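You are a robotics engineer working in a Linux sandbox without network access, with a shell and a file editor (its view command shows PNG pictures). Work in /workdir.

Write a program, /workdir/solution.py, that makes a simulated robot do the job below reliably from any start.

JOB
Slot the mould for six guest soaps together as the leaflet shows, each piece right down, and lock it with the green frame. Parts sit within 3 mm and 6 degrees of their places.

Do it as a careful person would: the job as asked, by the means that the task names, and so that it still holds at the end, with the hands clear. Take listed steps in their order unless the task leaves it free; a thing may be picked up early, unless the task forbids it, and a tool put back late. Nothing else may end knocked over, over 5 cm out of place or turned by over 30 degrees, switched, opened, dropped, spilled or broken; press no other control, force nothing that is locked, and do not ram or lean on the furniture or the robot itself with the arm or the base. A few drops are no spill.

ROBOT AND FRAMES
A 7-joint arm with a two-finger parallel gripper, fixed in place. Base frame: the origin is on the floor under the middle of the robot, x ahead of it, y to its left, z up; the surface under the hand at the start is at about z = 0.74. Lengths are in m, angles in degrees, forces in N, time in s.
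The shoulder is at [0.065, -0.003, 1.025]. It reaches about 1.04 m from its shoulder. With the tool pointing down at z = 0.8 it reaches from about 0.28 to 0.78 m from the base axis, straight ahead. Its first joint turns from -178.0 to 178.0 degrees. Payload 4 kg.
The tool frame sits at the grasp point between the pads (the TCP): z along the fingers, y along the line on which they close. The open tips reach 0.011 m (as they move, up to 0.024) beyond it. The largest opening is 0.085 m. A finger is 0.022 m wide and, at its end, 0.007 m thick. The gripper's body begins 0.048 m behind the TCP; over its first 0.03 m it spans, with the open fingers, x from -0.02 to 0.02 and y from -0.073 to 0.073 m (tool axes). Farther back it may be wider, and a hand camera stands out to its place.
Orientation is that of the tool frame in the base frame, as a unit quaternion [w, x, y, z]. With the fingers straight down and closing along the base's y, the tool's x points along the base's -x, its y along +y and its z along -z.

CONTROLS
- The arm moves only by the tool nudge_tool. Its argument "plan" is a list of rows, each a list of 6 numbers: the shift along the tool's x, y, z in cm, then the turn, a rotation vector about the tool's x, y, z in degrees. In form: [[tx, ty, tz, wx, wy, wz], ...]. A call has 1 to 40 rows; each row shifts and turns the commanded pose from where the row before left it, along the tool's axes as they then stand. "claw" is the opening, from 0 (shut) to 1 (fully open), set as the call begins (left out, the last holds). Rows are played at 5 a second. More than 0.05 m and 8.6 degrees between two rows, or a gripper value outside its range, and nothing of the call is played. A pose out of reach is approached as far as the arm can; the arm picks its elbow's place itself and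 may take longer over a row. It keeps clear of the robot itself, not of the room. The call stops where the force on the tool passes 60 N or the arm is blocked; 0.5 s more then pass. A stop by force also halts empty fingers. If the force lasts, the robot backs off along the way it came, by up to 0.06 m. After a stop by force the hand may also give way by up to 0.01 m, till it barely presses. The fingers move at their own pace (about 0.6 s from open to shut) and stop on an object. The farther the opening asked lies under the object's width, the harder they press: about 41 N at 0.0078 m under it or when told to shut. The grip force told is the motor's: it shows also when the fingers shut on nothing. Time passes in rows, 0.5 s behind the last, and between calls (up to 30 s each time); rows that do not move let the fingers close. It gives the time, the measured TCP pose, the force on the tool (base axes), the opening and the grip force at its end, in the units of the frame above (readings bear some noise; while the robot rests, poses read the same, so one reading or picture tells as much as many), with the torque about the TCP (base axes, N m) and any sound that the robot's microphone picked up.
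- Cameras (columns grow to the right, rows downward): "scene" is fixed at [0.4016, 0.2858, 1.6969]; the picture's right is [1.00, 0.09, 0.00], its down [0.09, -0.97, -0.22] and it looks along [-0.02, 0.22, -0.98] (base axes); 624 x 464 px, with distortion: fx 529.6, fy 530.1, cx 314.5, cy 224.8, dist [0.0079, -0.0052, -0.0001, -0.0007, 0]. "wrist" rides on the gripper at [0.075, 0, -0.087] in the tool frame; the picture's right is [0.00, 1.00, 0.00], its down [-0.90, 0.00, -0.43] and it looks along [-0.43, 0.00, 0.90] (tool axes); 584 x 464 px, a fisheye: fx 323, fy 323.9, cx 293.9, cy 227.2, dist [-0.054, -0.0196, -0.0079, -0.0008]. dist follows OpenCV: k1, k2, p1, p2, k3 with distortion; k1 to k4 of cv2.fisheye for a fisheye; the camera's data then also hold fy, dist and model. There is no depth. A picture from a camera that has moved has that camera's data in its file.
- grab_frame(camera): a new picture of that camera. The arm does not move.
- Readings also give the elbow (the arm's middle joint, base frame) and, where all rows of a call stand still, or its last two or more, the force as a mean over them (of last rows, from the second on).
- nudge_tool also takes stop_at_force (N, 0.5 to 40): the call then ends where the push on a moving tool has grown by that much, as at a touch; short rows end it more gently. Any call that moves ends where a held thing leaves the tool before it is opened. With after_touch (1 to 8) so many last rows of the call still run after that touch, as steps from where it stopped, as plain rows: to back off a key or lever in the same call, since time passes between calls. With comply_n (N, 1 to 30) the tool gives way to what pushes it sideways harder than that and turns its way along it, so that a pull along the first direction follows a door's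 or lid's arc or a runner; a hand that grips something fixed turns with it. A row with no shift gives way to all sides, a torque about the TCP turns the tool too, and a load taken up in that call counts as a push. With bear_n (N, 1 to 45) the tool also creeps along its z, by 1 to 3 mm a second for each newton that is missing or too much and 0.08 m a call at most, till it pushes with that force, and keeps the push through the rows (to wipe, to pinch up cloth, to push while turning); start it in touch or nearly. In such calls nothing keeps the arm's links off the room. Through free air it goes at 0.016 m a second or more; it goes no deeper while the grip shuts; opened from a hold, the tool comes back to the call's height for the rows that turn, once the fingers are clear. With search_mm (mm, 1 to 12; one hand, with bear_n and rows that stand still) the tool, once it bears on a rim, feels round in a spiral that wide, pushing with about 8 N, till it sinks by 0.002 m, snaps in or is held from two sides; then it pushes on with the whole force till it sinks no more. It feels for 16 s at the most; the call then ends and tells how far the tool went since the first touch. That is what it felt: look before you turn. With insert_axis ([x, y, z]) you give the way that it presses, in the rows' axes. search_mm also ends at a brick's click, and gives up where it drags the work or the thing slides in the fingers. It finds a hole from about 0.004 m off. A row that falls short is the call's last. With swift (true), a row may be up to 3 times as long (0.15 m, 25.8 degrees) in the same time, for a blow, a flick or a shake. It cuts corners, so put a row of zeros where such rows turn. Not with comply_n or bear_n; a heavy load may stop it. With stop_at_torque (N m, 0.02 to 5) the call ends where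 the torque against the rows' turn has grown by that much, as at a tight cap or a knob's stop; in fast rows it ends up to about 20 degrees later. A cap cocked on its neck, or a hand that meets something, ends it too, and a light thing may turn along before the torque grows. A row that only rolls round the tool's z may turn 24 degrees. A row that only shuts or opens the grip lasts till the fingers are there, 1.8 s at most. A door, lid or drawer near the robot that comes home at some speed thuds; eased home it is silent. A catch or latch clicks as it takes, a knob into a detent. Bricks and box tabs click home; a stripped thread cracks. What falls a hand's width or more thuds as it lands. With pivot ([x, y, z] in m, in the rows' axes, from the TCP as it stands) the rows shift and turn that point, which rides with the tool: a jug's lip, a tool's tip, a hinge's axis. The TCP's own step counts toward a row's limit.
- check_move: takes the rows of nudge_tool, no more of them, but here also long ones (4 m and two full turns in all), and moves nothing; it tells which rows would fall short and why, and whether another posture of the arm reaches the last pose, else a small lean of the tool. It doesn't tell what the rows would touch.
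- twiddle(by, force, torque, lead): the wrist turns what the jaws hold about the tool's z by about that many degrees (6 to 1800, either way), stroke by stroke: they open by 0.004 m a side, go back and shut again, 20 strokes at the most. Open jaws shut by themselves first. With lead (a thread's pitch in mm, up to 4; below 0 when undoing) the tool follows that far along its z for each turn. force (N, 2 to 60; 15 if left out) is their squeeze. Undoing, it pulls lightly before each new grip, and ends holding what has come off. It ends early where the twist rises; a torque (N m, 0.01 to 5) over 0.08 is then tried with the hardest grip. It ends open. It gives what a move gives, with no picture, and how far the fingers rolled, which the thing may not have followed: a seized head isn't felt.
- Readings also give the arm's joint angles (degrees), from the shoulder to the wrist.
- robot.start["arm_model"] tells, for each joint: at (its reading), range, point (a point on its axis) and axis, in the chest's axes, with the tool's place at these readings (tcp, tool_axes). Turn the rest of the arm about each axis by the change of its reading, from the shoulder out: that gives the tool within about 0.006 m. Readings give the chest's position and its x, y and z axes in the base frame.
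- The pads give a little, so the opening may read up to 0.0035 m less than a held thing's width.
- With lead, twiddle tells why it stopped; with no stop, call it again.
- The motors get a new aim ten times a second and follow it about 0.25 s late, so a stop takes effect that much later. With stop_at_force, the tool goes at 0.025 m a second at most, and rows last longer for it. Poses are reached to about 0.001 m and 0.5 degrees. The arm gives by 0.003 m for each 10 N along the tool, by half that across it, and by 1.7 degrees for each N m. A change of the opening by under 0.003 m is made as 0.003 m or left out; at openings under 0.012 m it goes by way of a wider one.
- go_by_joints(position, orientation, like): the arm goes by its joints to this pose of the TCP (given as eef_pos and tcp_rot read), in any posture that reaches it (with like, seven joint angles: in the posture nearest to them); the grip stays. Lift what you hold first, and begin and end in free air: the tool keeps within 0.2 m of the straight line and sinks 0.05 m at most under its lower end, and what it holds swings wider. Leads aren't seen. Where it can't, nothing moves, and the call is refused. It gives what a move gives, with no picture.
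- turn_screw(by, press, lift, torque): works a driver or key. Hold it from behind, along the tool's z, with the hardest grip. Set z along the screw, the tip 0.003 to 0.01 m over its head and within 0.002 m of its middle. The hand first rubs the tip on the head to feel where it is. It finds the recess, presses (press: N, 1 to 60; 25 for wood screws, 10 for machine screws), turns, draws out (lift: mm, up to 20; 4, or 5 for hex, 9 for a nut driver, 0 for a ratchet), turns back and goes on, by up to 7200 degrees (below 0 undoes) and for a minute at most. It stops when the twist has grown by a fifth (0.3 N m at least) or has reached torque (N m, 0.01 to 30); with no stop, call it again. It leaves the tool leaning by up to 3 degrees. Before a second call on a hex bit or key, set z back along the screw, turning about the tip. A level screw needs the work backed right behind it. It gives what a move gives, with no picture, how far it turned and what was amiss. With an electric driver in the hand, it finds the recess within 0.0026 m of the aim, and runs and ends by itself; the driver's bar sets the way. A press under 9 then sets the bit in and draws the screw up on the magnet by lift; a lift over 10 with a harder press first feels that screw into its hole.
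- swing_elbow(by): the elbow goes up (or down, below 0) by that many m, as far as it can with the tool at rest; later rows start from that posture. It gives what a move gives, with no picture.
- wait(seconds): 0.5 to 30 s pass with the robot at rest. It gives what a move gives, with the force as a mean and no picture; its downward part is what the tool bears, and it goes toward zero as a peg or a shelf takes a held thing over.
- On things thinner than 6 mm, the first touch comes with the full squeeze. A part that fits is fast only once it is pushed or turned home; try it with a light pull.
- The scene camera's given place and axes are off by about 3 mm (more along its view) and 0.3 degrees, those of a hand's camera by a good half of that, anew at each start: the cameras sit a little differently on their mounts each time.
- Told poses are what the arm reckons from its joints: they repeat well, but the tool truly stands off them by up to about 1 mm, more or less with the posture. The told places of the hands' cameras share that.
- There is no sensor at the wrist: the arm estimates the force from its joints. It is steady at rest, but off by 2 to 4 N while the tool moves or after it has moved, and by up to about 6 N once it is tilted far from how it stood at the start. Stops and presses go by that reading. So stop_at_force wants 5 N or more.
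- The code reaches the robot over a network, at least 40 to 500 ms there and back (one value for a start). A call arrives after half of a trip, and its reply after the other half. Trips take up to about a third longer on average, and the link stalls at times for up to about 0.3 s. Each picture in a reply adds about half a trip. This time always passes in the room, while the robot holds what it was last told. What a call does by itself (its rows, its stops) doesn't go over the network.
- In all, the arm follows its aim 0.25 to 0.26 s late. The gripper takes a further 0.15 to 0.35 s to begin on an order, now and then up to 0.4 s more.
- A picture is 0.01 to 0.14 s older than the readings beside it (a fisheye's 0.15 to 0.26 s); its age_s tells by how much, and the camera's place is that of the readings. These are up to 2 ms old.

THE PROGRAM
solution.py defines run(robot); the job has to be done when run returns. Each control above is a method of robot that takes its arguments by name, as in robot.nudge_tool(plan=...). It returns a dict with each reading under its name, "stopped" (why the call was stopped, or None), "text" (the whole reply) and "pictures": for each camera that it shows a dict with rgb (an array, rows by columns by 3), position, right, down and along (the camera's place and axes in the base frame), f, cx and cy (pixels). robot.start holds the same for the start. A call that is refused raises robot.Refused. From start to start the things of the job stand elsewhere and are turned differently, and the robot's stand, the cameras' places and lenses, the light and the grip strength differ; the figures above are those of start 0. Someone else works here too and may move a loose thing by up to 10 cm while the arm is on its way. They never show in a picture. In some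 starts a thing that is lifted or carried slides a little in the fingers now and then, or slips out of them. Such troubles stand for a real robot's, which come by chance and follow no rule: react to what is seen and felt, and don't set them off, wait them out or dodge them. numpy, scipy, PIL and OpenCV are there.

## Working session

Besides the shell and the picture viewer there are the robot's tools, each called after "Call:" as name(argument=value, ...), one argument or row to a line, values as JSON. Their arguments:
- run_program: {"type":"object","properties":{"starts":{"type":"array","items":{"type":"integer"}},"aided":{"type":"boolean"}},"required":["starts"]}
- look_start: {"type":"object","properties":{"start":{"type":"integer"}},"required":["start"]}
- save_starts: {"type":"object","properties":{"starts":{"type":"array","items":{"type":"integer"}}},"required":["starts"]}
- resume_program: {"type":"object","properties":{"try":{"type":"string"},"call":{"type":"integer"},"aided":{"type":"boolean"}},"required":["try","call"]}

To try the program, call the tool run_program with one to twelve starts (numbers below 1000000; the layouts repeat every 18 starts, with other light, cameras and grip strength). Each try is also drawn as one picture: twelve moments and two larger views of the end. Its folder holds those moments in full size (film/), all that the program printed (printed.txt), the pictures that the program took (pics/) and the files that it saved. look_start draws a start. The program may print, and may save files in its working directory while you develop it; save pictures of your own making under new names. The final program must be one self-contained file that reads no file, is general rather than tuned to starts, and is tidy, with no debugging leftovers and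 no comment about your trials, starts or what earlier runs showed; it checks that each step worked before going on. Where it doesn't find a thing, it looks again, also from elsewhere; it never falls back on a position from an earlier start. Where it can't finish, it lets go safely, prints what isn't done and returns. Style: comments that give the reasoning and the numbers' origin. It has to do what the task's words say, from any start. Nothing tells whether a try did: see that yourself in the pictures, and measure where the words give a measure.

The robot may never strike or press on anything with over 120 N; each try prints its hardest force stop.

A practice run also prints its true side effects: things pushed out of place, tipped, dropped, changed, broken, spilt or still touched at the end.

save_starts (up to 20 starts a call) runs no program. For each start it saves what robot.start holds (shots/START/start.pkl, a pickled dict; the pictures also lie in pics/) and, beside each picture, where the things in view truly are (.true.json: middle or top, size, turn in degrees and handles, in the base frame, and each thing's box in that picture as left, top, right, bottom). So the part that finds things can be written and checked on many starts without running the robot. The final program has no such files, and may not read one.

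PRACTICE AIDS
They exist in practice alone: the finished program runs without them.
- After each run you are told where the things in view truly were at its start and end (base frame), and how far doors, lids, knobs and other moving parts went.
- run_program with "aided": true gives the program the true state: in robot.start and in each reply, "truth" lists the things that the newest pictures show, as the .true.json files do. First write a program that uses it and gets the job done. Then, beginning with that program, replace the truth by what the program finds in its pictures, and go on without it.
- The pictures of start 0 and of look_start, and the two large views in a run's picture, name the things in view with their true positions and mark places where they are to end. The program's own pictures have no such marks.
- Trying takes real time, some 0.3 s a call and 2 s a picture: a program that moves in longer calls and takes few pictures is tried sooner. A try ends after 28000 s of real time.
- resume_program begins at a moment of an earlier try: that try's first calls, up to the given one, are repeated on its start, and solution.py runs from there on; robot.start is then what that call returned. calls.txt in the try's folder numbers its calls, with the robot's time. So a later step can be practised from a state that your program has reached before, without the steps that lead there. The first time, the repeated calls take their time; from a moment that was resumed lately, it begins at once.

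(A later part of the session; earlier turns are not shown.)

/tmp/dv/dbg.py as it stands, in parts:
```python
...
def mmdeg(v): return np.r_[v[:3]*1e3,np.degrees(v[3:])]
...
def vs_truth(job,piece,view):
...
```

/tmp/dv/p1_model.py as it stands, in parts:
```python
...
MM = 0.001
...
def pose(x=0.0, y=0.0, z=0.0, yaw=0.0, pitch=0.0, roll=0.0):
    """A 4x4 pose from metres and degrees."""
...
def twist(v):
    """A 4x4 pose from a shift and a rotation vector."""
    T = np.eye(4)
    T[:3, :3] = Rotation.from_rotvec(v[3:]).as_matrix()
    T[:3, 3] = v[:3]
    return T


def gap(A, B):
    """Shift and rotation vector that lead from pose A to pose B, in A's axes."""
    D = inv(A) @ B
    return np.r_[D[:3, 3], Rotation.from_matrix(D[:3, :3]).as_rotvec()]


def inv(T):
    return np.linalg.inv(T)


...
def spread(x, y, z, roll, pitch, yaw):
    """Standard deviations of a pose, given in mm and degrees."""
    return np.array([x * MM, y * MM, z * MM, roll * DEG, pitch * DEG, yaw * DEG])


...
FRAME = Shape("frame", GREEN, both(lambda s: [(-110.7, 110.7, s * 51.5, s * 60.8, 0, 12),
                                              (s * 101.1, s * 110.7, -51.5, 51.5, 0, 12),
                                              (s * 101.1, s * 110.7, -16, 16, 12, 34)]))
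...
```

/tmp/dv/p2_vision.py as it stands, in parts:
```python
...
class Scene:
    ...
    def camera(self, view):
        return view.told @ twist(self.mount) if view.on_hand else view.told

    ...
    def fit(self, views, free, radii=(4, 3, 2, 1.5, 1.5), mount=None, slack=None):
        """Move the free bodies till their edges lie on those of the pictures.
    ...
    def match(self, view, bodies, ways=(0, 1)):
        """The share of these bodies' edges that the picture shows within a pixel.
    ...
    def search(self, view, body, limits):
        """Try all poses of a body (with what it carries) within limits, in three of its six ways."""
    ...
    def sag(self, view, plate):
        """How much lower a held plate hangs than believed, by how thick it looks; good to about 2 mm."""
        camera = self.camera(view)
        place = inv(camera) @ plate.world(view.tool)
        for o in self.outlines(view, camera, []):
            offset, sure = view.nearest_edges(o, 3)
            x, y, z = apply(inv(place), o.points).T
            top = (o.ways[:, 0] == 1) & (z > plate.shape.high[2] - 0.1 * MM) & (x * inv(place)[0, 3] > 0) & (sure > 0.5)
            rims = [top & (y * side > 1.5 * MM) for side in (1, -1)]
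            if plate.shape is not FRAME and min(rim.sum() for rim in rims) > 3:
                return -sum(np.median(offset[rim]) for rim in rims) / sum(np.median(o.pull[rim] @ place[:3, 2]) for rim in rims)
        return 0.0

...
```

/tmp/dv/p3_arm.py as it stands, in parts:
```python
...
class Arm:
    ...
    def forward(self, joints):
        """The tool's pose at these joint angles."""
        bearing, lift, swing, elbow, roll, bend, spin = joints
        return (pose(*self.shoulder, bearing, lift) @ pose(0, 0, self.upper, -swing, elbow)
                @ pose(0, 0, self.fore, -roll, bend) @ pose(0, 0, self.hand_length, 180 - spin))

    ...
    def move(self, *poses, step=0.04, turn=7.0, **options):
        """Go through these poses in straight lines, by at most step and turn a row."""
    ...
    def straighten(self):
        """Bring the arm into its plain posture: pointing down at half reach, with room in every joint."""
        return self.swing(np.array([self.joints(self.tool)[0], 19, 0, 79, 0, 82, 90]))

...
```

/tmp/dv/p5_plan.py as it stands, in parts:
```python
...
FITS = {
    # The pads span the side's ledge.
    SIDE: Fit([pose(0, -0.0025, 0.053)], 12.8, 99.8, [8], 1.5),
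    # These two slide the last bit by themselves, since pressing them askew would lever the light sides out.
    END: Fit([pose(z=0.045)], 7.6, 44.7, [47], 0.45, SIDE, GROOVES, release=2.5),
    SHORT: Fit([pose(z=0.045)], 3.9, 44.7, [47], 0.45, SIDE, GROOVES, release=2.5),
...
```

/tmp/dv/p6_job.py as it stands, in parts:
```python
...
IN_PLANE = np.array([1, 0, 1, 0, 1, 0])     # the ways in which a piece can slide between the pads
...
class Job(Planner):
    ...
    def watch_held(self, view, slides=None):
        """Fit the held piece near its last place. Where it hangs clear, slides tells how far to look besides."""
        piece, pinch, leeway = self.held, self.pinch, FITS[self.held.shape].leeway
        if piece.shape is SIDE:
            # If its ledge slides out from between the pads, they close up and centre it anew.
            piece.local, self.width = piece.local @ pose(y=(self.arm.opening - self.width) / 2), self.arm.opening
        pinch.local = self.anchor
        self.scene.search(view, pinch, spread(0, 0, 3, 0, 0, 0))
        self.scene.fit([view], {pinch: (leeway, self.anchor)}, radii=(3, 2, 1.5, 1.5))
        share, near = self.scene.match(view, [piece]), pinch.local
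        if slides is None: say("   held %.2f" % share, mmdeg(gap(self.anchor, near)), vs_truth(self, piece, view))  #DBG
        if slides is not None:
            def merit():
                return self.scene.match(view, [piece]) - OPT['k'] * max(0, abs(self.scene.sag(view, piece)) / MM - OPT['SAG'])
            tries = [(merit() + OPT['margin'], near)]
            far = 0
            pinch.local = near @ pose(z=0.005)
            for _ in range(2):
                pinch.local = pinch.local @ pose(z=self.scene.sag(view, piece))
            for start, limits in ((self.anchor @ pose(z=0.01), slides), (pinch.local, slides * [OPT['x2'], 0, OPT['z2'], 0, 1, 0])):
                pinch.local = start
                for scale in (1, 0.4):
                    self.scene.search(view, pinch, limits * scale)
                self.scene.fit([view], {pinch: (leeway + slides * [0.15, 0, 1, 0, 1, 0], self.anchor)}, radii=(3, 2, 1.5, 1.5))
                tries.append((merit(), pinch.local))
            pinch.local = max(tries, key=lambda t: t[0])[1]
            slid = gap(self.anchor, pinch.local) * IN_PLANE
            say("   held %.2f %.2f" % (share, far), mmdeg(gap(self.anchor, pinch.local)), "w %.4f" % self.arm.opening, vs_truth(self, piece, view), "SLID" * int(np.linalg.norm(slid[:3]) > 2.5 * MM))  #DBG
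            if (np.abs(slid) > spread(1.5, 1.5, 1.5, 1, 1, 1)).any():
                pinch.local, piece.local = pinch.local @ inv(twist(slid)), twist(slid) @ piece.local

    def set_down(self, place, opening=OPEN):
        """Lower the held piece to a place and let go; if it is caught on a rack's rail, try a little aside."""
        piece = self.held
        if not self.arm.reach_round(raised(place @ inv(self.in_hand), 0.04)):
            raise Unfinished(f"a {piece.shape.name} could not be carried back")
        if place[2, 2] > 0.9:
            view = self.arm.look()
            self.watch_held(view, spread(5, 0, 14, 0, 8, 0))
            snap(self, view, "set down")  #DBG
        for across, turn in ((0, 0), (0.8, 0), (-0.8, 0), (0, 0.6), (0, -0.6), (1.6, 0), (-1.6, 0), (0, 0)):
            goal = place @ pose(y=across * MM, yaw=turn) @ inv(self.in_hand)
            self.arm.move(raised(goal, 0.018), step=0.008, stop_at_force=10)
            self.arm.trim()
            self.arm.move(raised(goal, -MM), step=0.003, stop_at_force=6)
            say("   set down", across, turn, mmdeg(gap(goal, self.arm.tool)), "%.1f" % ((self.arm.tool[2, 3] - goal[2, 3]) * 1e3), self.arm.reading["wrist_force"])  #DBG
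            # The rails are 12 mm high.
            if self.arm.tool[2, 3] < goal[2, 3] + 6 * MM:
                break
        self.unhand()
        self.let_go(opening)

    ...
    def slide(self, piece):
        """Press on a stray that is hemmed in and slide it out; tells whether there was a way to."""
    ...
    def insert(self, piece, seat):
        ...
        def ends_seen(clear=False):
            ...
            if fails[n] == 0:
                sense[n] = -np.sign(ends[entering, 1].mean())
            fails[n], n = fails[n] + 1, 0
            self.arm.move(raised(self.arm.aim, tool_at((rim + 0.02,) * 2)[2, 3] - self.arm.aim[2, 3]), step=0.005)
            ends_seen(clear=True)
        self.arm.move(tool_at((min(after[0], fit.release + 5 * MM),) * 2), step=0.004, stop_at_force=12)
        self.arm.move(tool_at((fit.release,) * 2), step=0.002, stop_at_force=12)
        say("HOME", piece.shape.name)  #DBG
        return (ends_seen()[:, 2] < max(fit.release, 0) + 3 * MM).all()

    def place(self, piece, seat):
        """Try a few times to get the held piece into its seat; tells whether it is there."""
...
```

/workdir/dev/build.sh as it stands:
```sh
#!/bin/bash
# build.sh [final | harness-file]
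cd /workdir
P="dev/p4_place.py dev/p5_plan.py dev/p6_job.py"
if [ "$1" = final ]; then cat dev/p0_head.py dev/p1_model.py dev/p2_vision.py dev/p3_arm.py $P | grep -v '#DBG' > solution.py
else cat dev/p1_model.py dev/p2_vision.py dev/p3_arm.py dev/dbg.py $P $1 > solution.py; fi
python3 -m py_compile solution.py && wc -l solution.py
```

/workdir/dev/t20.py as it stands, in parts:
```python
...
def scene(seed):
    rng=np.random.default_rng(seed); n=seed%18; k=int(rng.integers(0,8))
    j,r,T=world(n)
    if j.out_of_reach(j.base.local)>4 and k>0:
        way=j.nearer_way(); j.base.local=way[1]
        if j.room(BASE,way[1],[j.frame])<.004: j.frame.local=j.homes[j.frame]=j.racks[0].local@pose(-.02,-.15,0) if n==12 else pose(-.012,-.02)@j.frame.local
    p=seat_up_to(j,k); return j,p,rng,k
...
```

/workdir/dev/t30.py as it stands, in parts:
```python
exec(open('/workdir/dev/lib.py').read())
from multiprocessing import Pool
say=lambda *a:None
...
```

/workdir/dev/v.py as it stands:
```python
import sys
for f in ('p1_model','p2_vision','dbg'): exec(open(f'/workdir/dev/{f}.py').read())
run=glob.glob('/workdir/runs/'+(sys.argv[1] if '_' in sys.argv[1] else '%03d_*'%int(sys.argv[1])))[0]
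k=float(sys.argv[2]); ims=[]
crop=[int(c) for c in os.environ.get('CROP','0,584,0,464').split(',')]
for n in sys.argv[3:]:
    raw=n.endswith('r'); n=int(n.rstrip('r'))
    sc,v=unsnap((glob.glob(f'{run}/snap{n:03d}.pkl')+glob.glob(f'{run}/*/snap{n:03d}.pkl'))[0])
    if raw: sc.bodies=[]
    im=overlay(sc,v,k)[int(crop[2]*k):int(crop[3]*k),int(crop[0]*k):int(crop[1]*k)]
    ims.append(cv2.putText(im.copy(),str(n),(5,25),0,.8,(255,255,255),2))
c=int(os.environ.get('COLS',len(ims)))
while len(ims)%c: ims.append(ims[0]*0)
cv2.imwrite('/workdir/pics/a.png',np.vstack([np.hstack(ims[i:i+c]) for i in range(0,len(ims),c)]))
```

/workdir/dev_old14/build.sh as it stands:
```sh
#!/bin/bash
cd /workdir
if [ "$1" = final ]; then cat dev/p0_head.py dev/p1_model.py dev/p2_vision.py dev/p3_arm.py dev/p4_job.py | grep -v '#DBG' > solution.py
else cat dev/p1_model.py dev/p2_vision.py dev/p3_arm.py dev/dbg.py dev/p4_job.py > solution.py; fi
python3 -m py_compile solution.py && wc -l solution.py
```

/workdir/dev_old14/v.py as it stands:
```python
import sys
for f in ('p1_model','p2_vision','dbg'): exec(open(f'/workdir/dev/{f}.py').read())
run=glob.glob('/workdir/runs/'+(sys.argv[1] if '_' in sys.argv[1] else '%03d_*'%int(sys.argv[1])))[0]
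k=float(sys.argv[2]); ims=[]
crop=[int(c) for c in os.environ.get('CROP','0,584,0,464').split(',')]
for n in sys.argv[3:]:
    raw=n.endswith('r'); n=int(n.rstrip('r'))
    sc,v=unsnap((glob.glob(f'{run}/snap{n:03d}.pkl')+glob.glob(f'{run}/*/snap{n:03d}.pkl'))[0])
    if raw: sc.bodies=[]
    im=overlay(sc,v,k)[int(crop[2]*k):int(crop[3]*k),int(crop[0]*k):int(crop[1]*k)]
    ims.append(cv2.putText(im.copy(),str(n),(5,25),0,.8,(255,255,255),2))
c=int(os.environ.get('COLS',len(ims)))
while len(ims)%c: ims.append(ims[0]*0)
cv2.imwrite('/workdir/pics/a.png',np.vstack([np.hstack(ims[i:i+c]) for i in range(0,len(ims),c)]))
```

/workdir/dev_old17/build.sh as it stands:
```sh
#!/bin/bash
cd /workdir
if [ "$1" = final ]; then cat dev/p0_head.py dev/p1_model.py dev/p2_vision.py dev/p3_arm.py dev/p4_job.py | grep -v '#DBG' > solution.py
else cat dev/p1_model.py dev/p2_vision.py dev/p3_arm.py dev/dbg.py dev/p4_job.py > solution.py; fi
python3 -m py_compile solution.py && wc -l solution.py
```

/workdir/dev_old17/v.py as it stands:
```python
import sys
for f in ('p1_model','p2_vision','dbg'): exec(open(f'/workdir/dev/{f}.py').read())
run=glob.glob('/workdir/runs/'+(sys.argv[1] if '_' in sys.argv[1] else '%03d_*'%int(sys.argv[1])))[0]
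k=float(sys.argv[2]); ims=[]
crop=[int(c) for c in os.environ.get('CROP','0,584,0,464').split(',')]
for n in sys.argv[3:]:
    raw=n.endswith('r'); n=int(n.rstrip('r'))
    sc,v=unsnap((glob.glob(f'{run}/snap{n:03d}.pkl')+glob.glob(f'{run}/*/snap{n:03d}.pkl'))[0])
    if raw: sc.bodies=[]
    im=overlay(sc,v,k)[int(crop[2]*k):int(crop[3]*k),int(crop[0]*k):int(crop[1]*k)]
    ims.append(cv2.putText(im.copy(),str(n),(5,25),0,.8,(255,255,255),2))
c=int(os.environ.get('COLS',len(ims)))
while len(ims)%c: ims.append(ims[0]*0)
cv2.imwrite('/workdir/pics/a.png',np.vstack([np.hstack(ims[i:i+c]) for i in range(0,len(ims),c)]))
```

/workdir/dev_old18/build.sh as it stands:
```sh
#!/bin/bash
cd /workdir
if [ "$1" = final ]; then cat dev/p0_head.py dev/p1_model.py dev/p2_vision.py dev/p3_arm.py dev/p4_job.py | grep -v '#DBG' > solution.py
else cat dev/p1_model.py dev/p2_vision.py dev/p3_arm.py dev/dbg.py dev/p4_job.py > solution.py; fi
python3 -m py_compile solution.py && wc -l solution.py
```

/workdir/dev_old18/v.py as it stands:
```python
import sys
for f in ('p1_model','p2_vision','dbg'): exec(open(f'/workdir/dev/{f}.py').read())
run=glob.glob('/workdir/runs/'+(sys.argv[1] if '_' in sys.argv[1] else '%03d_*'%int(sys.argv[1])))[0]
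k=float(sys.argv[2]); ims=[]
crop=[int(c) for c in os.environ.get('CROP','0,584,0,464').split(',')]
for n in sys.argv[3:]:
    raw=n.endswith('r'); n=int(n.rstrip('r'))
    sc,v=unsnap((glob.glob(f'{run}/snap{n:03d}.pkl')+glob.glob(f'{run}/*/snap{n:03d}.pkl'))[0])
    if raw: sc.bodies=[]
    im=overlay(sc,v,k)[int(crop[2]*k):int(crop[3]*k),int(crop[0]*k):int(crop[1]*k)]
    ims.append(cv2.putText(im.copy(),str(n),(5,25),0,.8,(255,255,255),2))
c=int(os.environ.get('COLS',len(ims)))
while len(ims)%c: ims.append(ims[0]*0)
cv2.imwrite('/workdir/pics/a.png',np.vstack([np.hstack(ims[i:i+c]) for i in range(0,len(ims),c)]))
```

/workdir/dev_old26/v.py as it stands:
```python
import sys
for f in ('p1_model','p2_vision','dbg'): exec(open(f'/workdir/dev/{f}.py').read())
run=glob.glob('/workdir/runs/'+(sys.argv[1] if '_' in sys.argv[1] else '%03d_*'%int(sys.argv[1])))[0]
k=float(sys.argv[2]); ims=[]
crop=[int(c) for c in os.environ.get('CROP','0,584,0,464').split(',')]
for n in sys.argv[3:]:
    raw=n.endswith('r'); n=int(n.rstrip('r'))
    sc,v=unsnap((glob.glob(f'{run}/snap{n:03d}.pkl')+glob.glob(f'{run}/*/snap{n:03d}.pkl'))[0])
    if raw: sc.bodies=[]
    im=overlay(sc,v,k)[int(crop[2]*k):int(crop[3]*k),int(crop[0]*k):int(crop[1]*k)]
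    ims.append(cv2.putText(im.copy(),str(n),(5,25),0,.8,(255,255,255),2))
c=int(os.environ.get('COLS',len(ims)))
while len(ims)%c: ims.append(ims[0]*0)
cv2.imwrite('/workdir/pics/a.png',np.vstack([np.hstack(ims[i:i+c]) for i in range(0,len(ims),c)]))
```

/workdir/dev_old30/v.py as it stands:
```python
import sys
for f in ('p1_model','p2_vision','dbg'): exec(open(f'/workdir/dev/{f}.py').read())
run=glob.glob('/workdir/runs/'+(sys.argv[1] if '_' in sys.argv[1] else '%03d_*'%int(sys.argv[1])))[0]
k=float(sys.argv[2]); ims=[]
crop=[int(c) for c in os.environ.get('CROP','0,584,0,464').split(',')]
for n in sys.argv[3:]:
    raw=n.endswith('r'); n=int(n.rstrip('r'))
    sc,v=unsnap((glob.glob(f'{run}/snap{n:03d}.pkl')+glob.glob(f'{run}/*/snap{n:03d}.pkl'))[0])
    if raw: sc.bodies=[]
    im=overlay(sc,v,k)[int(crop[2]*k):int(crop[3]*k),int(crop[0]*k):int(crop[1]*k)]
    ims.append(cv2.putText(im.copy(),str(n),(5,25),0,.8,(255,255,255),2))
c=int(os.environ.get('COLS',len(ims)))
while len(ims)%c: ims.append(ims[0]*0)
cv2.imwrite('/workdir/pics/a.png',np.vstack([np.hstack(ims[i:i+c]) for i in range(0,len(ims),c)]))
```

```bash
cd /workdir; python3 - <<'E'
def rep(f,old,new):
    p='/workdir/dev/'+f; s=open(p).read(); assert s.count(old)==1,(f,old); open(p,'w').write(s.replace(old,new))
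p='/workdir/dev/p6_job.py'; s=open(p).read()
a=s.index("        share, near = self.scene.match(view, [piece]), pinch.local\n"); b=s.index("    def set_down(")
s=s[:a]+'''        if slides is not None:
            self.follow_slide(view, slides)
        else: say("   held %.2f" % self.scene.match(view, [piece]), mmdeg(gap(self.anchor, pinch.local)), vs_truth(self, piece, view))  #DBG

    def follow_slide(self, view, slides):
        """Look for the held piece farther down the pads, and take a clearly better fit there for a slide."""
        piece, pinch = self.held, self.pinch
        wide = FITS[piece.shape].leeway + slides * [0.15, 0, 1, 0, 1, 0]

        def merit():
            # A plate's ends are easily confused with edges behind them, but then its thickness looks wrong.
            return self.scene.match(view, [piece]) - 0.1 * max(0, abs(self.scene.sag(view, piece)) / MM - 2)

        tries = [(merit() + 0.1, pinch.local)]
        pinch.local = pinch.local @ pose(z=0.005)
        for _ in range(2):
            pinch.local = pinch.local @ pose(z=self.scene.sag(view, piece))
        # First close to where its thickness puts it, then at all places at which the pads could still hold it.
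        for start, limits in (pinch.local, slides / [3, 1, 3, 1, 1, 1]), (self.anchor @ pose(z=0.01), slides):
            pinch.local = start
            for scale in (1, 0.4):
                self.scene.search(view, pinch, limits * scale)
            self.scene.fit([view], {pinch: (wide, self.anchor)}, radii=(3, 2, 1.5, 1.5))
            tries.append((merit(), pinch.local))
        pinch.local = max(tries, key=lambda t: t[0])[1]
        slid = gap(self.anchor, pinch.local) * IN_PLANE
        say("   held", np.array([t[0] for t in tries]), mmdeg(gap(self.anchor, pinch.local)), "sag %.1f" % (self.scene.sag(view, piece) * 1e3), "w %.4f" % self.arm.opening, vs_truth(self, piece, view), "SLID" * int(np.linalg.norm(slid[:3]) > 2.5 * MM))  #DBG
        if (np.abs(slid) > spread(1.5, 1.5, 1.5, 1, 1, 1)).any():
            pinch.local, piece.local = pinch.local @ inv(twist(slid)), twist(slid) @ piece.local

'''+s[b:]
open(p,'w').write(s)
rep('p6_job.py','''        return (ends_seen()[:, 2] < max(fit.release, 0) + 3 * MM).all()
''','''        # Well under the last rim nothing is left to catch it; the check after letting go tells the rest.
        return (ends_seen()[:, 2] < min(0.4 * fit.rims[-1], 0.01)).all()
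''')
rep('p2_vision.py','''            top = (o.ways[:, 0] == 1) & (z > plate.shape.high[2] - 0.1 * MM) & (x * inv(place)[0, 3] > 0) & (sure > 0.5)
            rims = [top & (y * side > 1.5 * MM) for side in (1, -1)]
            if plate.shape is not FRAME and min(rim.sum() for rim in rims) > 3:
                return -sum(np.median(offset[rim]) for rim in rims) / sum(np.median(o.pull[rim] @ place[:3, 2]) for rim in rims)
''','''            # The two long edges of its top face, from the fingers to the end under the camera.
            top = (o.ways[:, 0] == 1) & (z > plate.shape.high[2] - 0.1 * MM) & (x * inv(place)[0, 3] > 0)
            rims = [top & (y * side > 1.5 * MM) & (sure > 0.5) for side in (1, -1)]
            if plate.shape is not FRAME and min(rim.sum() for rim in rims) > 3:
                excess, gain = (sum(np.median(pixels[rim]) for rim in rims) for pixels in (offset, o.pull @ place[:3, 2]))
                return -excess / gain
''')
E
sed -i 's/^ZL,SAG=.*/ZL=12/' dev/t30.py; python3 dev/t30.py
cat > /tmp/h.py <<'E'

def run(robot):
    job = Job(robot); arm = job.arm
    arm.straighten()
    def attempt(j):
        j = np.array(j, float); goal = arm.forward(j)
        try:
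            r = robot.go_by_joints(position=goal[:3, 3].tolist(), like=j.tolist(), orientation=np.roll(Rotation.from_matrix(goal[:3, :3]).as_quat(), 1).tolist())
            arm.reading, arm.seen = r, None; arm.aim = arm.tool
            print("ok", j, goal[:3, 3], r["joint angles"], r["clock"]); return True
        except robot.Refused as e:
            print("REFUSED", j, goal[:3, 3], goal[:3, 2], str(e)[:400])
    for b in (60, 90, 98, 105, 115, 130):
        attempt([b, 19, 0, 79, 0, 82, 90])
    attempt([95, 19, 0, 79, 0, 82, 90])
    for j in ([98, 9, 0, 82, 9, 78, 97], [90, 9, 0, 82, 9, 78, 97], [60, 9, 0, 82, 9, 78, 97], [60, 12, 0, 127, 70, 52, 144], [80, 12, 0, 127, 70, 52, 144], [90, 12, 0, 127, 70, 52, 144], [95, 12, 0, 127, 70, 52, 144], [100, 12, 0, 127, 70, 52, 144]):
        attempt(j)
    print(arm.move(arm.forward(np.array([100, 12, 0, 127, 70, 52, 144.]))), arm.reading["joint angles"])
    for b in (60, 0, -40):
        attempt([b, 19, 0, 79, 0, 82, 90])
    print(robot.start["arm_model"])
E
dev/build.sh /tmp/h.py
```

```text
side           slid=0 n= 27  >2mm   1  >3.5mm   0  rms 0.82 x rms 0.41  k=0 bad 0
side           slid=1 n=  3  >2mm   0  >3.5mm   0  rms 0.57 x rms 0.23  k=0 bad 0
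end            slid=0 n=120  >2mm  14  >3.5mm   3  rms 1.32 x rms 0.35  k=0 bad 0
end            slid=1 n= 18  >2mm   1  >3.5mm   0  rms 0.88 x rms 0.26  k=0 bad 0
short divider  slid=0 n=132  >2mm   1  >3.5mm   0  rms 0.46 x rms 0.17  k=0 bad 0
short divider  slid=1 n= 12  >2mm   3  >3.5mm   2  rms 2.69 x rms 1.14  k=0 bad 0
long divider   slid=0 n= 72  >2mm  17  >3.5mm  14  rms 3.40 x rms 0.74  k=0 bad 2
long divider   slid=1 n= 87  >2mm  12  >3.5mm   7  rms 2.10 x rms 0.50  k=0 bad 0
Counter({('018_start12', 'long divider'): 12, ('030_start17', 'long divider'): 7, ('018_start0', 'long divider'): 2, ('030_start17', 'short divider'): 2, ('017_start4', 'end'): 1, ('018_start12', 'end'): 1, ('028_start7', 'end'): 1})
2091 solution.py
```

Call:
run_program(
  starts=[11],
  aided=true,
)

```text
start 11: the program ran to its end; ended at 39 s after 20 calls; force stops 0; side effects: none; picture: runs/032_start11/film.png
truly, at the start (base frame, m): mould base middle [0.586, 0.417, 0.748], turned -50.0 degrees; mould side middle [0.324, 0.51, 0.773], turned -135.0 degrees; mould side middle [0.355, 0.479, 0.773], turned -135.0 degrees; mould end middle [0.591, 0.157, 0.769], turned -45.0 degrees; mould end middle [0.677, 0.244, 0.769], turned -45.0 degrees; short divider middle [0.624, 0.125, 0.769], turned -45.0 degrees; short divider middle [0.71, 0.211, 0.769], turned -45.0 degrees; long divider middle [0.388, 0.446, 0.77], turned 45.0 degrees; clamping frame middle [0.476, 0.272, 0.757], turned 123.0 degrees
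truly, at the end (base frame, m): mould base middle [0.586, 0.417, 0.748], turned -50.0 degrees; mould side middle [0.324, 0.51, 0.773], turned -135.0 degrees; mould side middle [0.355, 0.479, 0.773], turned -135.0 degrees; mould end middle [0.591, 0.157, 0.769], turned -45.0 degrees; mould end middle [0.677, 0.244, 0.769], turned -45.0 degrees; short divider middle [0.624, 0.125, 0.769], turned -45.0 degrees; short divider middle [0.71, 0.211, 0.769], turned -45.0 degrees; long divider middle [0.388, 0.446, 0.77], turned 45.0 degrees; clamping frame middle [0.476, 0.272, 0.757], turned 123.0 degrees
SED [98. 19.  0. 79.  0. 82. 90.] [-0.    0.44  1.07] [-0.  0. -1.] it found no way there; nothing moved
REFUSED [105.  19.   0.  79.   0.  82.  90.] [-0.06  0.43  1.07] [-0.  0. -1.] it found no way there; nothing moved
REFUSED [115.  19.   0.  79.   0.  82.  90.] [-0.13  0.41  1.07] [-0.  0. -1.] it found no way there; nothing moved
REFUSED [130.  19.   0.  79.   0.  82.  90.] [-0.23  0.34  1.07] [-0.  0. -1.] it found no way there; nothing moved
ok [95. 19.  0. 79.  0. 82. 90.] [0.02 0.45 1.07] [92.6, 19.2, -3.2, 78.7, 1.1, 82.2, 89.2] 14.4
REFUSED [98.  9.  0. 82.  9. 78. 97.] [0.05 0.44 1.13] [ 0.12  0.21 -0.97] it found no way there; nothing moved
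ok [90.  9.  0. 82.  9. 78. 97.] [0.11 0.44 1.13] [87.8, 9.2, -2.2, 81.7, 9.2, 78.2, 97.2] 16.2
ok [60.  9.  0. 82.  9. 78. 97.] [0.32 0.36 1.13] [61.2, 9.0, 2.0, 81.9, 8.3, 78.1, 97.8] 18.6
ok [ 60.  12.   0. 127.  70.  52. 144.] [0.44 0.19 1.  ] [58.7, 12.2, -1.5, 126.8, 70.1, 52.6, 144.0] 22.6
ok [ 80.  12.   0. 127.  70.  52. 144.] [0.35 0.31 1.  ] [77.6, 12.3, -2.8, 126.7, 70.2, 53.0, 143.8] 24.5
ok [ 90.  12.   0. 127.  70.  52. 144.] [0.29 0.36 1.  ] [87.2, 12.1, -3.2, 126.8, 70.5, 52.8, 143.9] 25.9
ok [ 95.  12.   0. 127.  70.  52. 144.] [0.26 0.37 1.  ] [92.5, 12.2, -2.9, 126.8, 70.3, 52.7, 143.9] 27.1
REFUSED [100.  12.   0. 127.  70.  52. 144.] [0.22 0.39 1.  ] [ 0.69  0.33 -0.64] it found no way there; nothing moved
True [95.0, 12.4, -5.7, 126.7, 70.7, 53.3, 143.5]
ok [60. 19.  0. 79.  0. 82. 90.] [0.28 0.39 1.07] [60.5, 19.2, 0.9, 78.7, -0.1, 82.4, 90.2] 33.0
ok [ 0. 19.  0. 79.  0. 82. 90.] [0.51 0.   1.07] [0.2, 19.0, 0.8, 78.9, -0.5, 82.1, 90.5] 36.6
ok [-40.  19.   0.  79.   0.  82.  90.] [ 0.4  -0.29  1.07] [-40.3, 19.1, 0.1, 78.8, -0.3, 82.2, 90.4] 39.3
{'at': [116.28, -38.6, 77.62, 95.4, 37.66, 93.33, 140.67], 'range': [[-175.0, 175.0], [-126.0, 126.0], [-175.0, 175.0], [2.0, 145.0], [-175.0, 175.0], [-117.0, 117.0], [-175.0, 175.0]], 'point': [[0.06, 0.0, -0.1284], [0.0648, 0.0024, 0.0], [0.1286, -0.1125, 0.1644], [0.1834, -0.2264, 0.3327], [0.3409, -0.0908, 0.3491], [0.4226, -0.0236, 0.3554], [0.4227, -0.0234, 0.1879]], 'axis': [[0.0, 0.0, 1.0], [-0.8967, -0.4427, 0.0], [-0.2762, 0.5594, -0.7816], [-0.5303, 0.5895, 0.6093], [-0.7721, -0.6328, -0.0597], [-0.6339, 0.7735, -0.0007], [-0.0017, -0.0005, 1.0]], 'slides': [False, False, False, False, False, False, False], 'tcp': [0.423, -0.0233, 0.0459], 'tool_axes': [[-1.0, -0.0001, -0.0017], [-0.0001, 1.0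, 0.0005], [0.0017, 0.0005, -1.0]]}
```

```bash
cd /workdir; COLS=2 python3 dev/v.py 030_start17 1.5 235 236 238 239; ls runs/030_start11/pics | grep scene.png | tr '\n' ' '
```

```text
000_scene.png 005_scene.png 023_scene.png 029_scene.png 038_scene.png 042_scene.png 495_scene.png 498_scene.png 503_scene.png 508_scene.png 512_scene.png 515_scene.png 520_scene.png 525_scene.png 575_scene.png 578_scene.png 583_scene.png 588_scene.png 
```

View /workdir/pics/a.png

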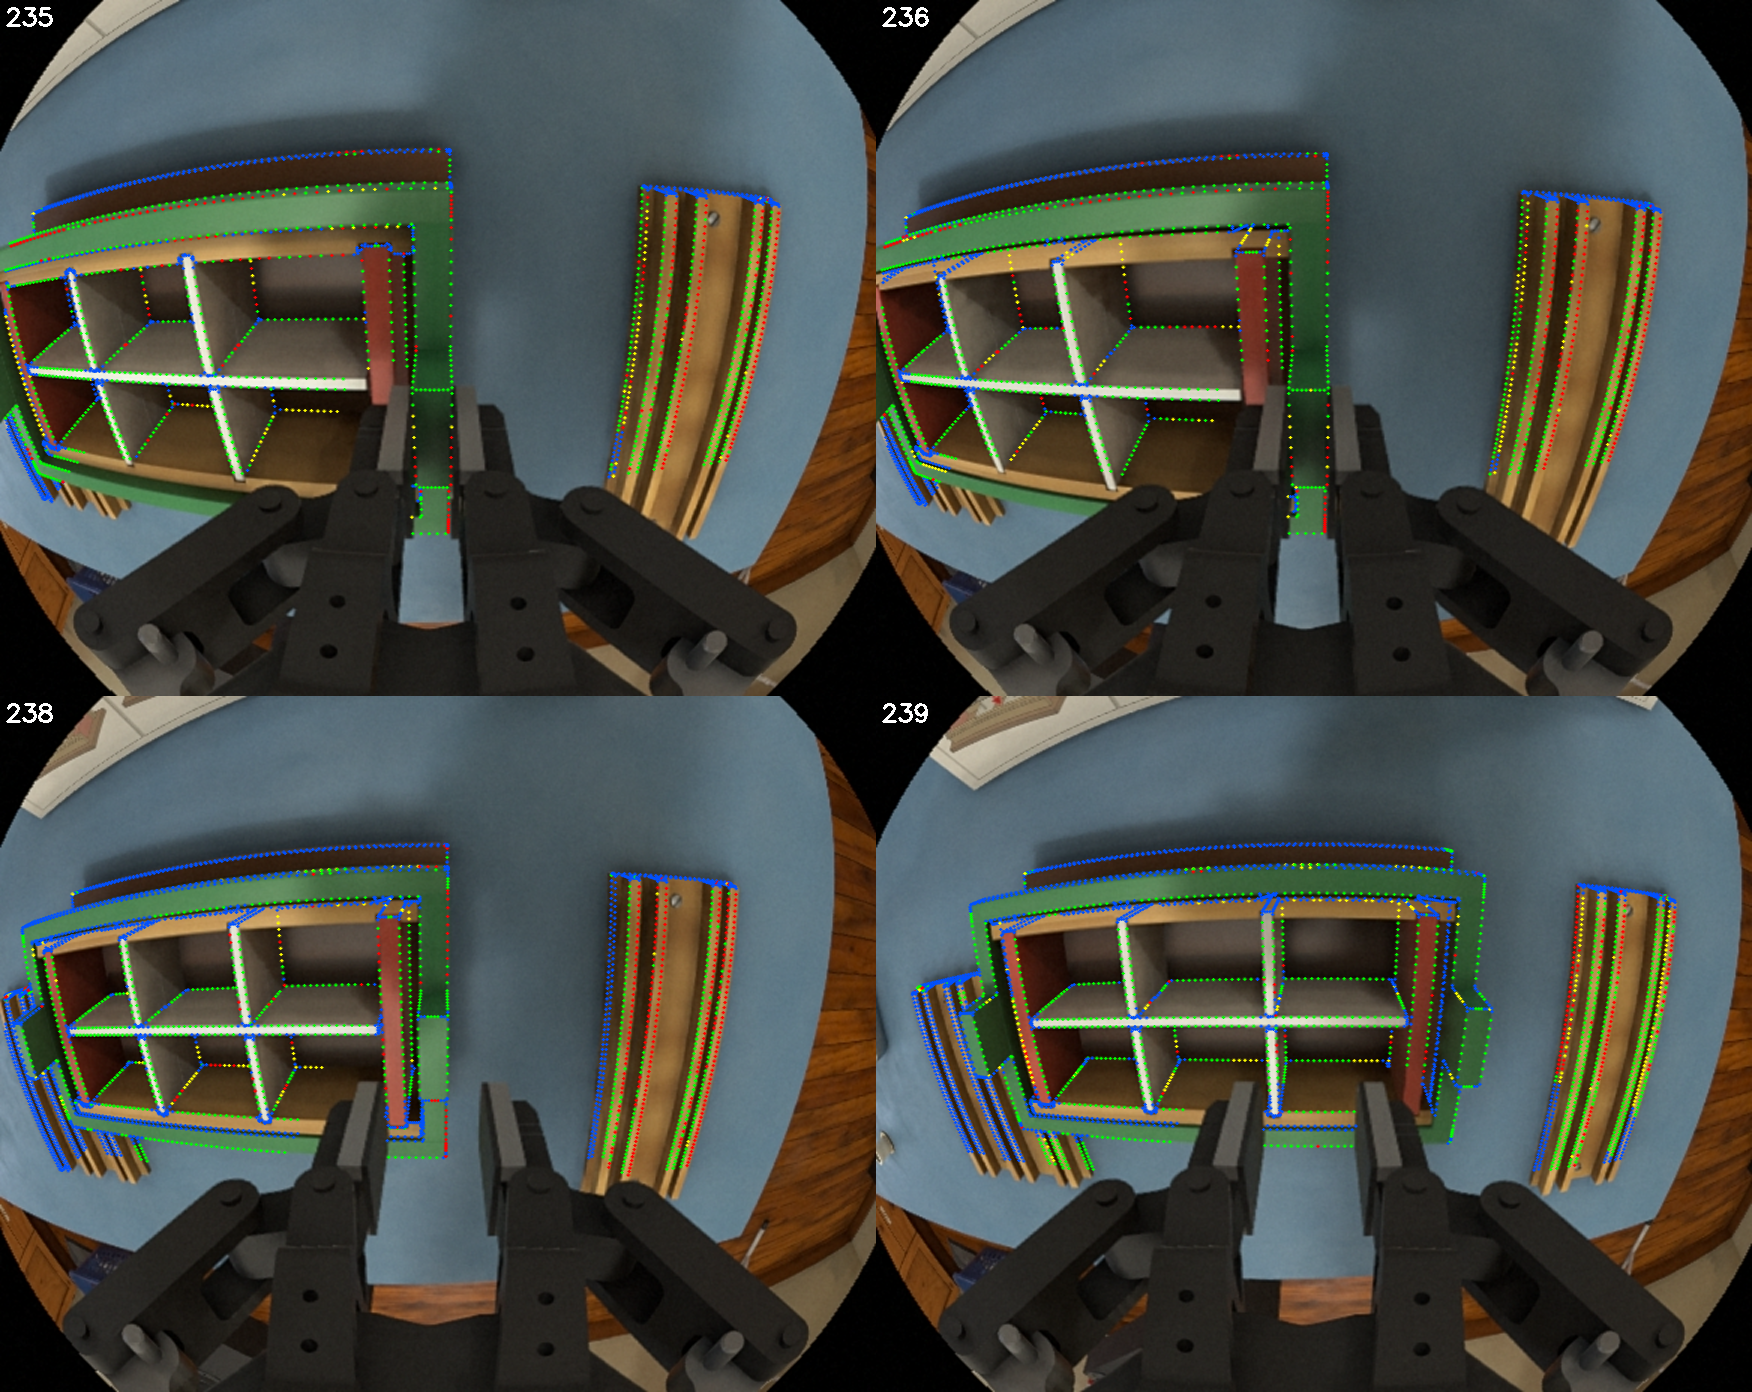

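```bash
cd /workdir; ls; wc -l dev/p*.py; cat dev/build.sh
```

```text
__pycache__
dev
dev_old14
dev_old17
dev_old18
dev_old21
dev_old26
dev_old30
pics
runs
shots
solution.py
start0
    15 dev/p0_head.py
   244 dev/p1_model.py
   441 dev/p2_vision.py
   241 dev/p3_arm.py
   295 dev/p4_place.py
   343 dev/p5_plan.py
   462 dev/p6_job.py
  2041 total
#!/bin/bash
# build.sh [final | harness-file]
cd /workdir
P="dev/p4_place.py dev/p5_plan.py dev/p6_job.py"
if [ "$1" = final ]; then cat dev/p0_head.py dev/p1_model.py dev/p2_vision.py dev/p3_arm.py $P | grep -v '#DBG' > solution.py
else cat dev/p1_model.py dev/p2_vision.py dev/p3_arm.py dev/dbg.py $P $1 > solution.py; fi
python3 -m py_compile solution.py && wc -l solution.py
```

```bash
cd /workdir; cat dev/p0_head.py dev/p1_model.py
```

```text
"""Slot the soap mould together in the leaflet's order and lock it with the green frame.

The order is: the two sides into the base's grooves, the two red ends and the two short dividers into
the sides' grooves, the long divider across the short ones, and the frame down onto the sides' ledges.

Every part is a model made of boxes. Colours tell roughly where a part is; fitting its edges to the hand
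camera's pictures then tells it to a few tenths of a millimetre. A held piece is fitted in the same
picture as the mould, so errors of arm and camera cancel and a slide in the fingers shows.

Nothing is taken on trust: each step is checked by a picture, and the next one is chosen from what is
then known. A piece that has fallen is searched for, stood in its rack again and fitted anew.

Lengths are in m and angles in degrees unless noted. The parts' sizes and hues are measured from
pictures; the hand's and the arm's figures are those of the robot's description.
"""
from collections import namedtuple
from functools import lru_cache
from itertools import chain, islice, product

import cv2
import numpy as np
from scipy.optimize import least_squares
from scipy.spatial import cKDTree
from scipy.spatial.transform import Rotation

MM = 0.001
DEG = np.pi / 180
TABLE_Z = 0.74


# ---------------------------------------------------------------- poses

def pose(x=0.0, y=0.0, z=0.0, yaw=0.0, pitch=0.0, roll=0.0):
    """A 4x4 pose from metres and degrees."""
    angles = np.array([yaw, pitch, roll]) * DEG
    (ca, cb, cc), (sa, sb, sc) = np.cos(angles), np.sin(angles)
    return np.array([[ca * cb, ca * sb * sc - sa * cc, ca * sb * cc + sa * sc, x],
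                     [sa * cb, sa * sb * sc + ca * cc, sa * sb * cc - ca * sc, y],
                     [-sb, cb * sc, cb * cc, z],
                     [0, 0, 0, 1]])


def twist(v):
    """A 4x4 pose from a shift and a rotation vector."""
    T = np.eye(4)
    T[:3, :3] = Rotation.from_rotvec(v[3:]).as_matrix()
    T[:3, 3] = v[:3]
    return T


def gap(A, B):
    """Shift and rotation vector that lead from pose A to pose B, in A's axes."""
    D = inv(A) @ B
    return np.r_[D[:3, 3], Rotation.from_matrix(D[:3, :3]).as_rotvec()]


def inv(T):
    return np.linalg.inv(T)


def apply(T, points):
    return points @ T[:3, :3].T + T[:3, 3]


def heading(T):
    return np.degrees(np.arctan2(T[1, 0], T[0, 0]))


def wrap(degrees):
    return (degrees + 180.0) % 360.0 - 180.0


def raised(T, dz):
    return pose(z=dz) @ T


def level(T, z):
    return pose(T[0, 3], T[1, 3], z, yaw=heading(T))


def apart(a, b):
    """The distance of two points in plan."""
    return np.linalg.norm(a[:2] - b[:2])


def angle(a, b):
    return np.degrees(np.arctan2(np.linalg.norm(np.cross(a, b)), np.dot(a, b)))


def spread(x, y, z, roll, pitch, yaw):
    """Standard deviations of a pose, given in mm and degrees."""
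    return np.array([x * MM, y * MM, z * MM, roll * DEG, pitch * DEG, yaw * DEG])


# ---------------------------------------------------------------- the parts

def inside(points, boxes, margin=0.0):
    return ((points[:, None] > boxes[:, 0] - margin) & (points[:, None] < boxes[:, 1] + margin)).all(2).any(1)


def first_hit(eye, rays, boxes):
    """At what multiple of its length each ray from the eye enters a box; infinite if it misses them all."""
    rays = np.where(np.abs(rays) < 1e-9, 1e-9, rays)[:, None]
    a = (boxes[:, 0] + 0.02 * MM - eye) / rays
    b = (boxes[:, 1] - 0.02 * MM - eye) / rays
    enter, leave = np.minimum(a, b).max(2), np.maximum(a, b).min(2)
    return np.where((enter < leave) & (leave > 0), enter, np.inf).min(1)


class Shape:
    """A union of boxes (x0, x1, y0, y1, z0, z1 in mm), with points strewn along its outer edges.

    The origin lies in the middle of the underside; x runs along the part, z points up.
    """

    def __init__(self, name, hue, boxes):
        self.name, self.hue = name, hue
        self.boxes = np.sort(np.reshape(boxes, (-1, 3, 2)), axis=2).transpose(0, 2, 1) * MM
        self.low, self.high = self.boxes[:, 0].min(0), self.boxes[:, 1].max(0)
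        self.hull, self.middle = np.array([[self.low, self.high]]), (self.low + self.high) / 2
        self.corners = np.array([[[box[i, 0], box[j, 1], box[k, 2]] for i, j, k in np.ndindex(2, 2, 2)]
                                 for box in self.boxes])
        points, ways, outs = [], [], []
        for low, high in self.boxes:
            for along in range(3):
                b, c = np.eye(3)[(along + 1) % 3], np.eye(3)[(along + 2) % 3]
                length = high[along] - low[along]
                # Short edges get closer points: they alone fix a plate along its length.
                count = int(np.clip(length / (1.0 * MM), 2, max(8, length / (3.0 * MM))))
                margin = min(1.0 * MM, 0.35 * length)
                steps = np.linspace(margin, length - margin, count)[:, None] * np.eye(3)[along]
                for corner in (0 * b, b, c, b + c):
                    line = low + corner * (high - low) + steps
                    # Round an outer edge, exactly one of the four quarters is solid.
                    solid = sum(inside(line + (i * b + j * c) * 0.05 * MM, self.boxes).astype(int)
                                for i in (1, -1) for j in (1, -1))
                    points.append(line[solid == 1])
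                    ways += [np.eye(3)[along]] * len(points[-1])
                    outs += [2 * corner - b - c] * len(points[-1])
        self.points, self.ways, self.outs = np.vstack(points), np.array(ways), np.array(outs)

    def lowest(self, place):
        return apply(place, self.corners)[..., 2].min()

    def holds(self, points, margin=0.0):
        """Which points lie within the shape, or within margin of it."""
        found = inside(points, self.hull, margin)
        found[found] = inside(points[found], self.boxes, margin)
        return found

    def hit(self, place, eye, rays):
        """At what multiple of its length each ray of the room meets the shape standing at this place."""
        eye, rays = apply(inv(place), eye), rays @ place[:3, :3]
        found = first_hit(eye, rays, self.hull)
        found[found < np.inf] = first_hit(eye, rays[found < np.inf], self.boxes)
        return found


def clash(a, place_a, b, place_b, margin):
    """Whether two shapes come within margin of each other: then an edge of one passes through the other."""
    between = inv(place_b) @ place_a
    corners = apply(between, a.corners)
    if not ((corners.max(1) > b.low - margin) & (corners.min(1) < b.high + margin)).all(1).any():
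        return False
    return b.holds(apply(between, a.points), margin).any() or a.holds(apply(inv(between), b.points), margin).any()


def both(make):
    return make(1) + make(-1)


def rails(half_length, channels):
    return [(-half_length, half_length, y + s * half, y + s * (half + 5), 6, 18)
            for y, half in channels for s in (1, -1)]


# Hues are log(red / green) and log(blue / green), which shade and exposure hardly change.
BLUE, BROWN, TAN = (-0.20, 0.13), (0.37, -0.32), (0.26, -0.49)
RED, WHITE, GREEN = (0.72, -0.27), (0.03, -0.07), (-0.46, -0.32)

BASE = Shape("base", BROWN, [(-109.8, 109.8, -67.8, 67.8, 0, 8), (-100.8, 100.8, -41.8, 41.8, 8, 16)]
             + both(lambda s: [(-109.8, 109.8, s * 51.1, s * 67.8, 8, 16),
                               (s * 100.8, s * 109.8, -51.1, 51.1, 8, 16)]))
SIDE = Shape("side", TAN, [(-99.8, 99.8, -3.85, 0.85, 0, 55), (-99.8, 99.8, -8.9, -3.85, 39, 45),
                           (-26.3, 26.3, 0.85, 3.85, 0, 55)]
             + both(lambda s: [(s * 31.7, s * 84.3, 0.85, 3.85, 0, 55),
                               (s * 93.7, s * 99.8, 0.85, 3.85, 0, 55)]))
END = Shape("end", RED, [(-44.7, 44.7, -3.8, 3.8, 0, 47)])
SHORT = Shape("short divider", WHITE, [(-44.7, 44.7, -1.95, 1.95, 0, 23)]
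              + both(lambda s: [(s * 2.7, s * 44.7, -1.95, 1.95, 23, 47)]))
LONG = Shape("long divider", WHITE, [(-84.2, 84.2, -1.95, 1.95, 24.5, 47), (-26.2, 26.2, -1.95, 1.95, 0, 24.5)]
             + both(lambda s: [(s * 31.7, s * 84.2, -1.95, 1.95, 0, 24.5)]))
FRAME = Shape("frame", GREEN, both(lambda s: [(-110.7, 110.7, s * 51.5, s * 60.8, 0, 12),
                                              (s * 101.1, s * 110.7, -51.5, 51.5, 0, 12),
                                              (s * 101.1, s * 110.7, -16, 16, 12, 34)]))
LONG_RACK = Shape("rack of the long parts", TAN, [(-80, 80, -60, 60, 0, 6)]
                  + rails(80, [(-44, 5), (0, 5), (44, 3)]))
SHORT_RACK = Shape("rack of the short parts", TAN, [(-105, 105, -36, 36, 0, 6)]
                   + rails(105, [(-23, 5), (23, 3)]))


def claw(opening):
    return float(np.clip(opening / 0.085, 0, 1))


def finger_reach(opening):
    """How far the tips stand beyond the TCP: 24 mm shut, 11 mm open, on the links' arc."""
    return 0.024 - 0.013 * claw(opening) ** 2


@lru_cache(maxsize=None)
def gripper(opening):
    """The hand at an opening in whole mm, in the tool frame: body, wrist, camera, and the fingers, whose
    links stand farther out step by step, as the hand camera shows them."""
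    y, tip = opening / 2, finger_reach(opening * MM) / MM
    knuckle = 58 + 0.36 * y
    steps = [(11, y + 7, 0), (14, y + 17, 20), (20, y + 29, 44), (14, (y + 29 + knuckle) / 2, 60), (20, knuckle, 74)]
    fingers = both(lambda s: [(-x, x, s * y, s * out, -85, tip - back) for x, out, back in steps])
    return Shape("hand", None, [(-20, 20, -45, 45, -65, -48), (-45, 45, -47, 47, -300, -65),
                                (45, 100, -25, 25, -120, -70)] + fingers)


@lru_cache(maxsize=None)
def jaws(opening):
    """The room between the pads, at an opening in whole mm."""
    return Shape("jaws", None, [(-11, 11, -opening / 2, opening / 2, -10, finger_reach(opening * MM) / MM)])


@lru_cache(maxsize=None)
def blinkers(opening):
    """Generous boxes round what the hand hides from its camera, at an opening in whole mm."""
    y, tip = opening / 2, finger_reach(opening * MM) / MM + 1.5
    return Shape("hand", None, [(-22, 22, -45, 45, -140, -56), (-38, 38, -45, 45, -140, -67)] + both(lambda s: [
        (-13, 13, s * (y + 0.5), s * (y + 16), tip - 40, tip),
        (-20, 20, s * (y + 3), s * (y + 19), -90, tip - 48),
        (-20, 20, s * (y + 6), s * 75, -90, tip - 53)]))


class Body:
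    """A thing with a pose, relative to its parent: another body, HAND, or None for the room."""

    def __init__(self, shape, local, parent=None):
        self.shape, self.local, self.parent = shape, local, parent

    def world(self, tool=None):
        if self.parent is None:
            return self.local
        if self.parent is HAND:
            return tool @ self.local
        return self.parent.world(tool) @ self.local

    def chain(self):
        return [self] + (self.parent.chain() if isinstance(self.parent, Body) else [])

    def held(self):
        return self.chain()[-1].parent is HAND


HAND = "hand"
```

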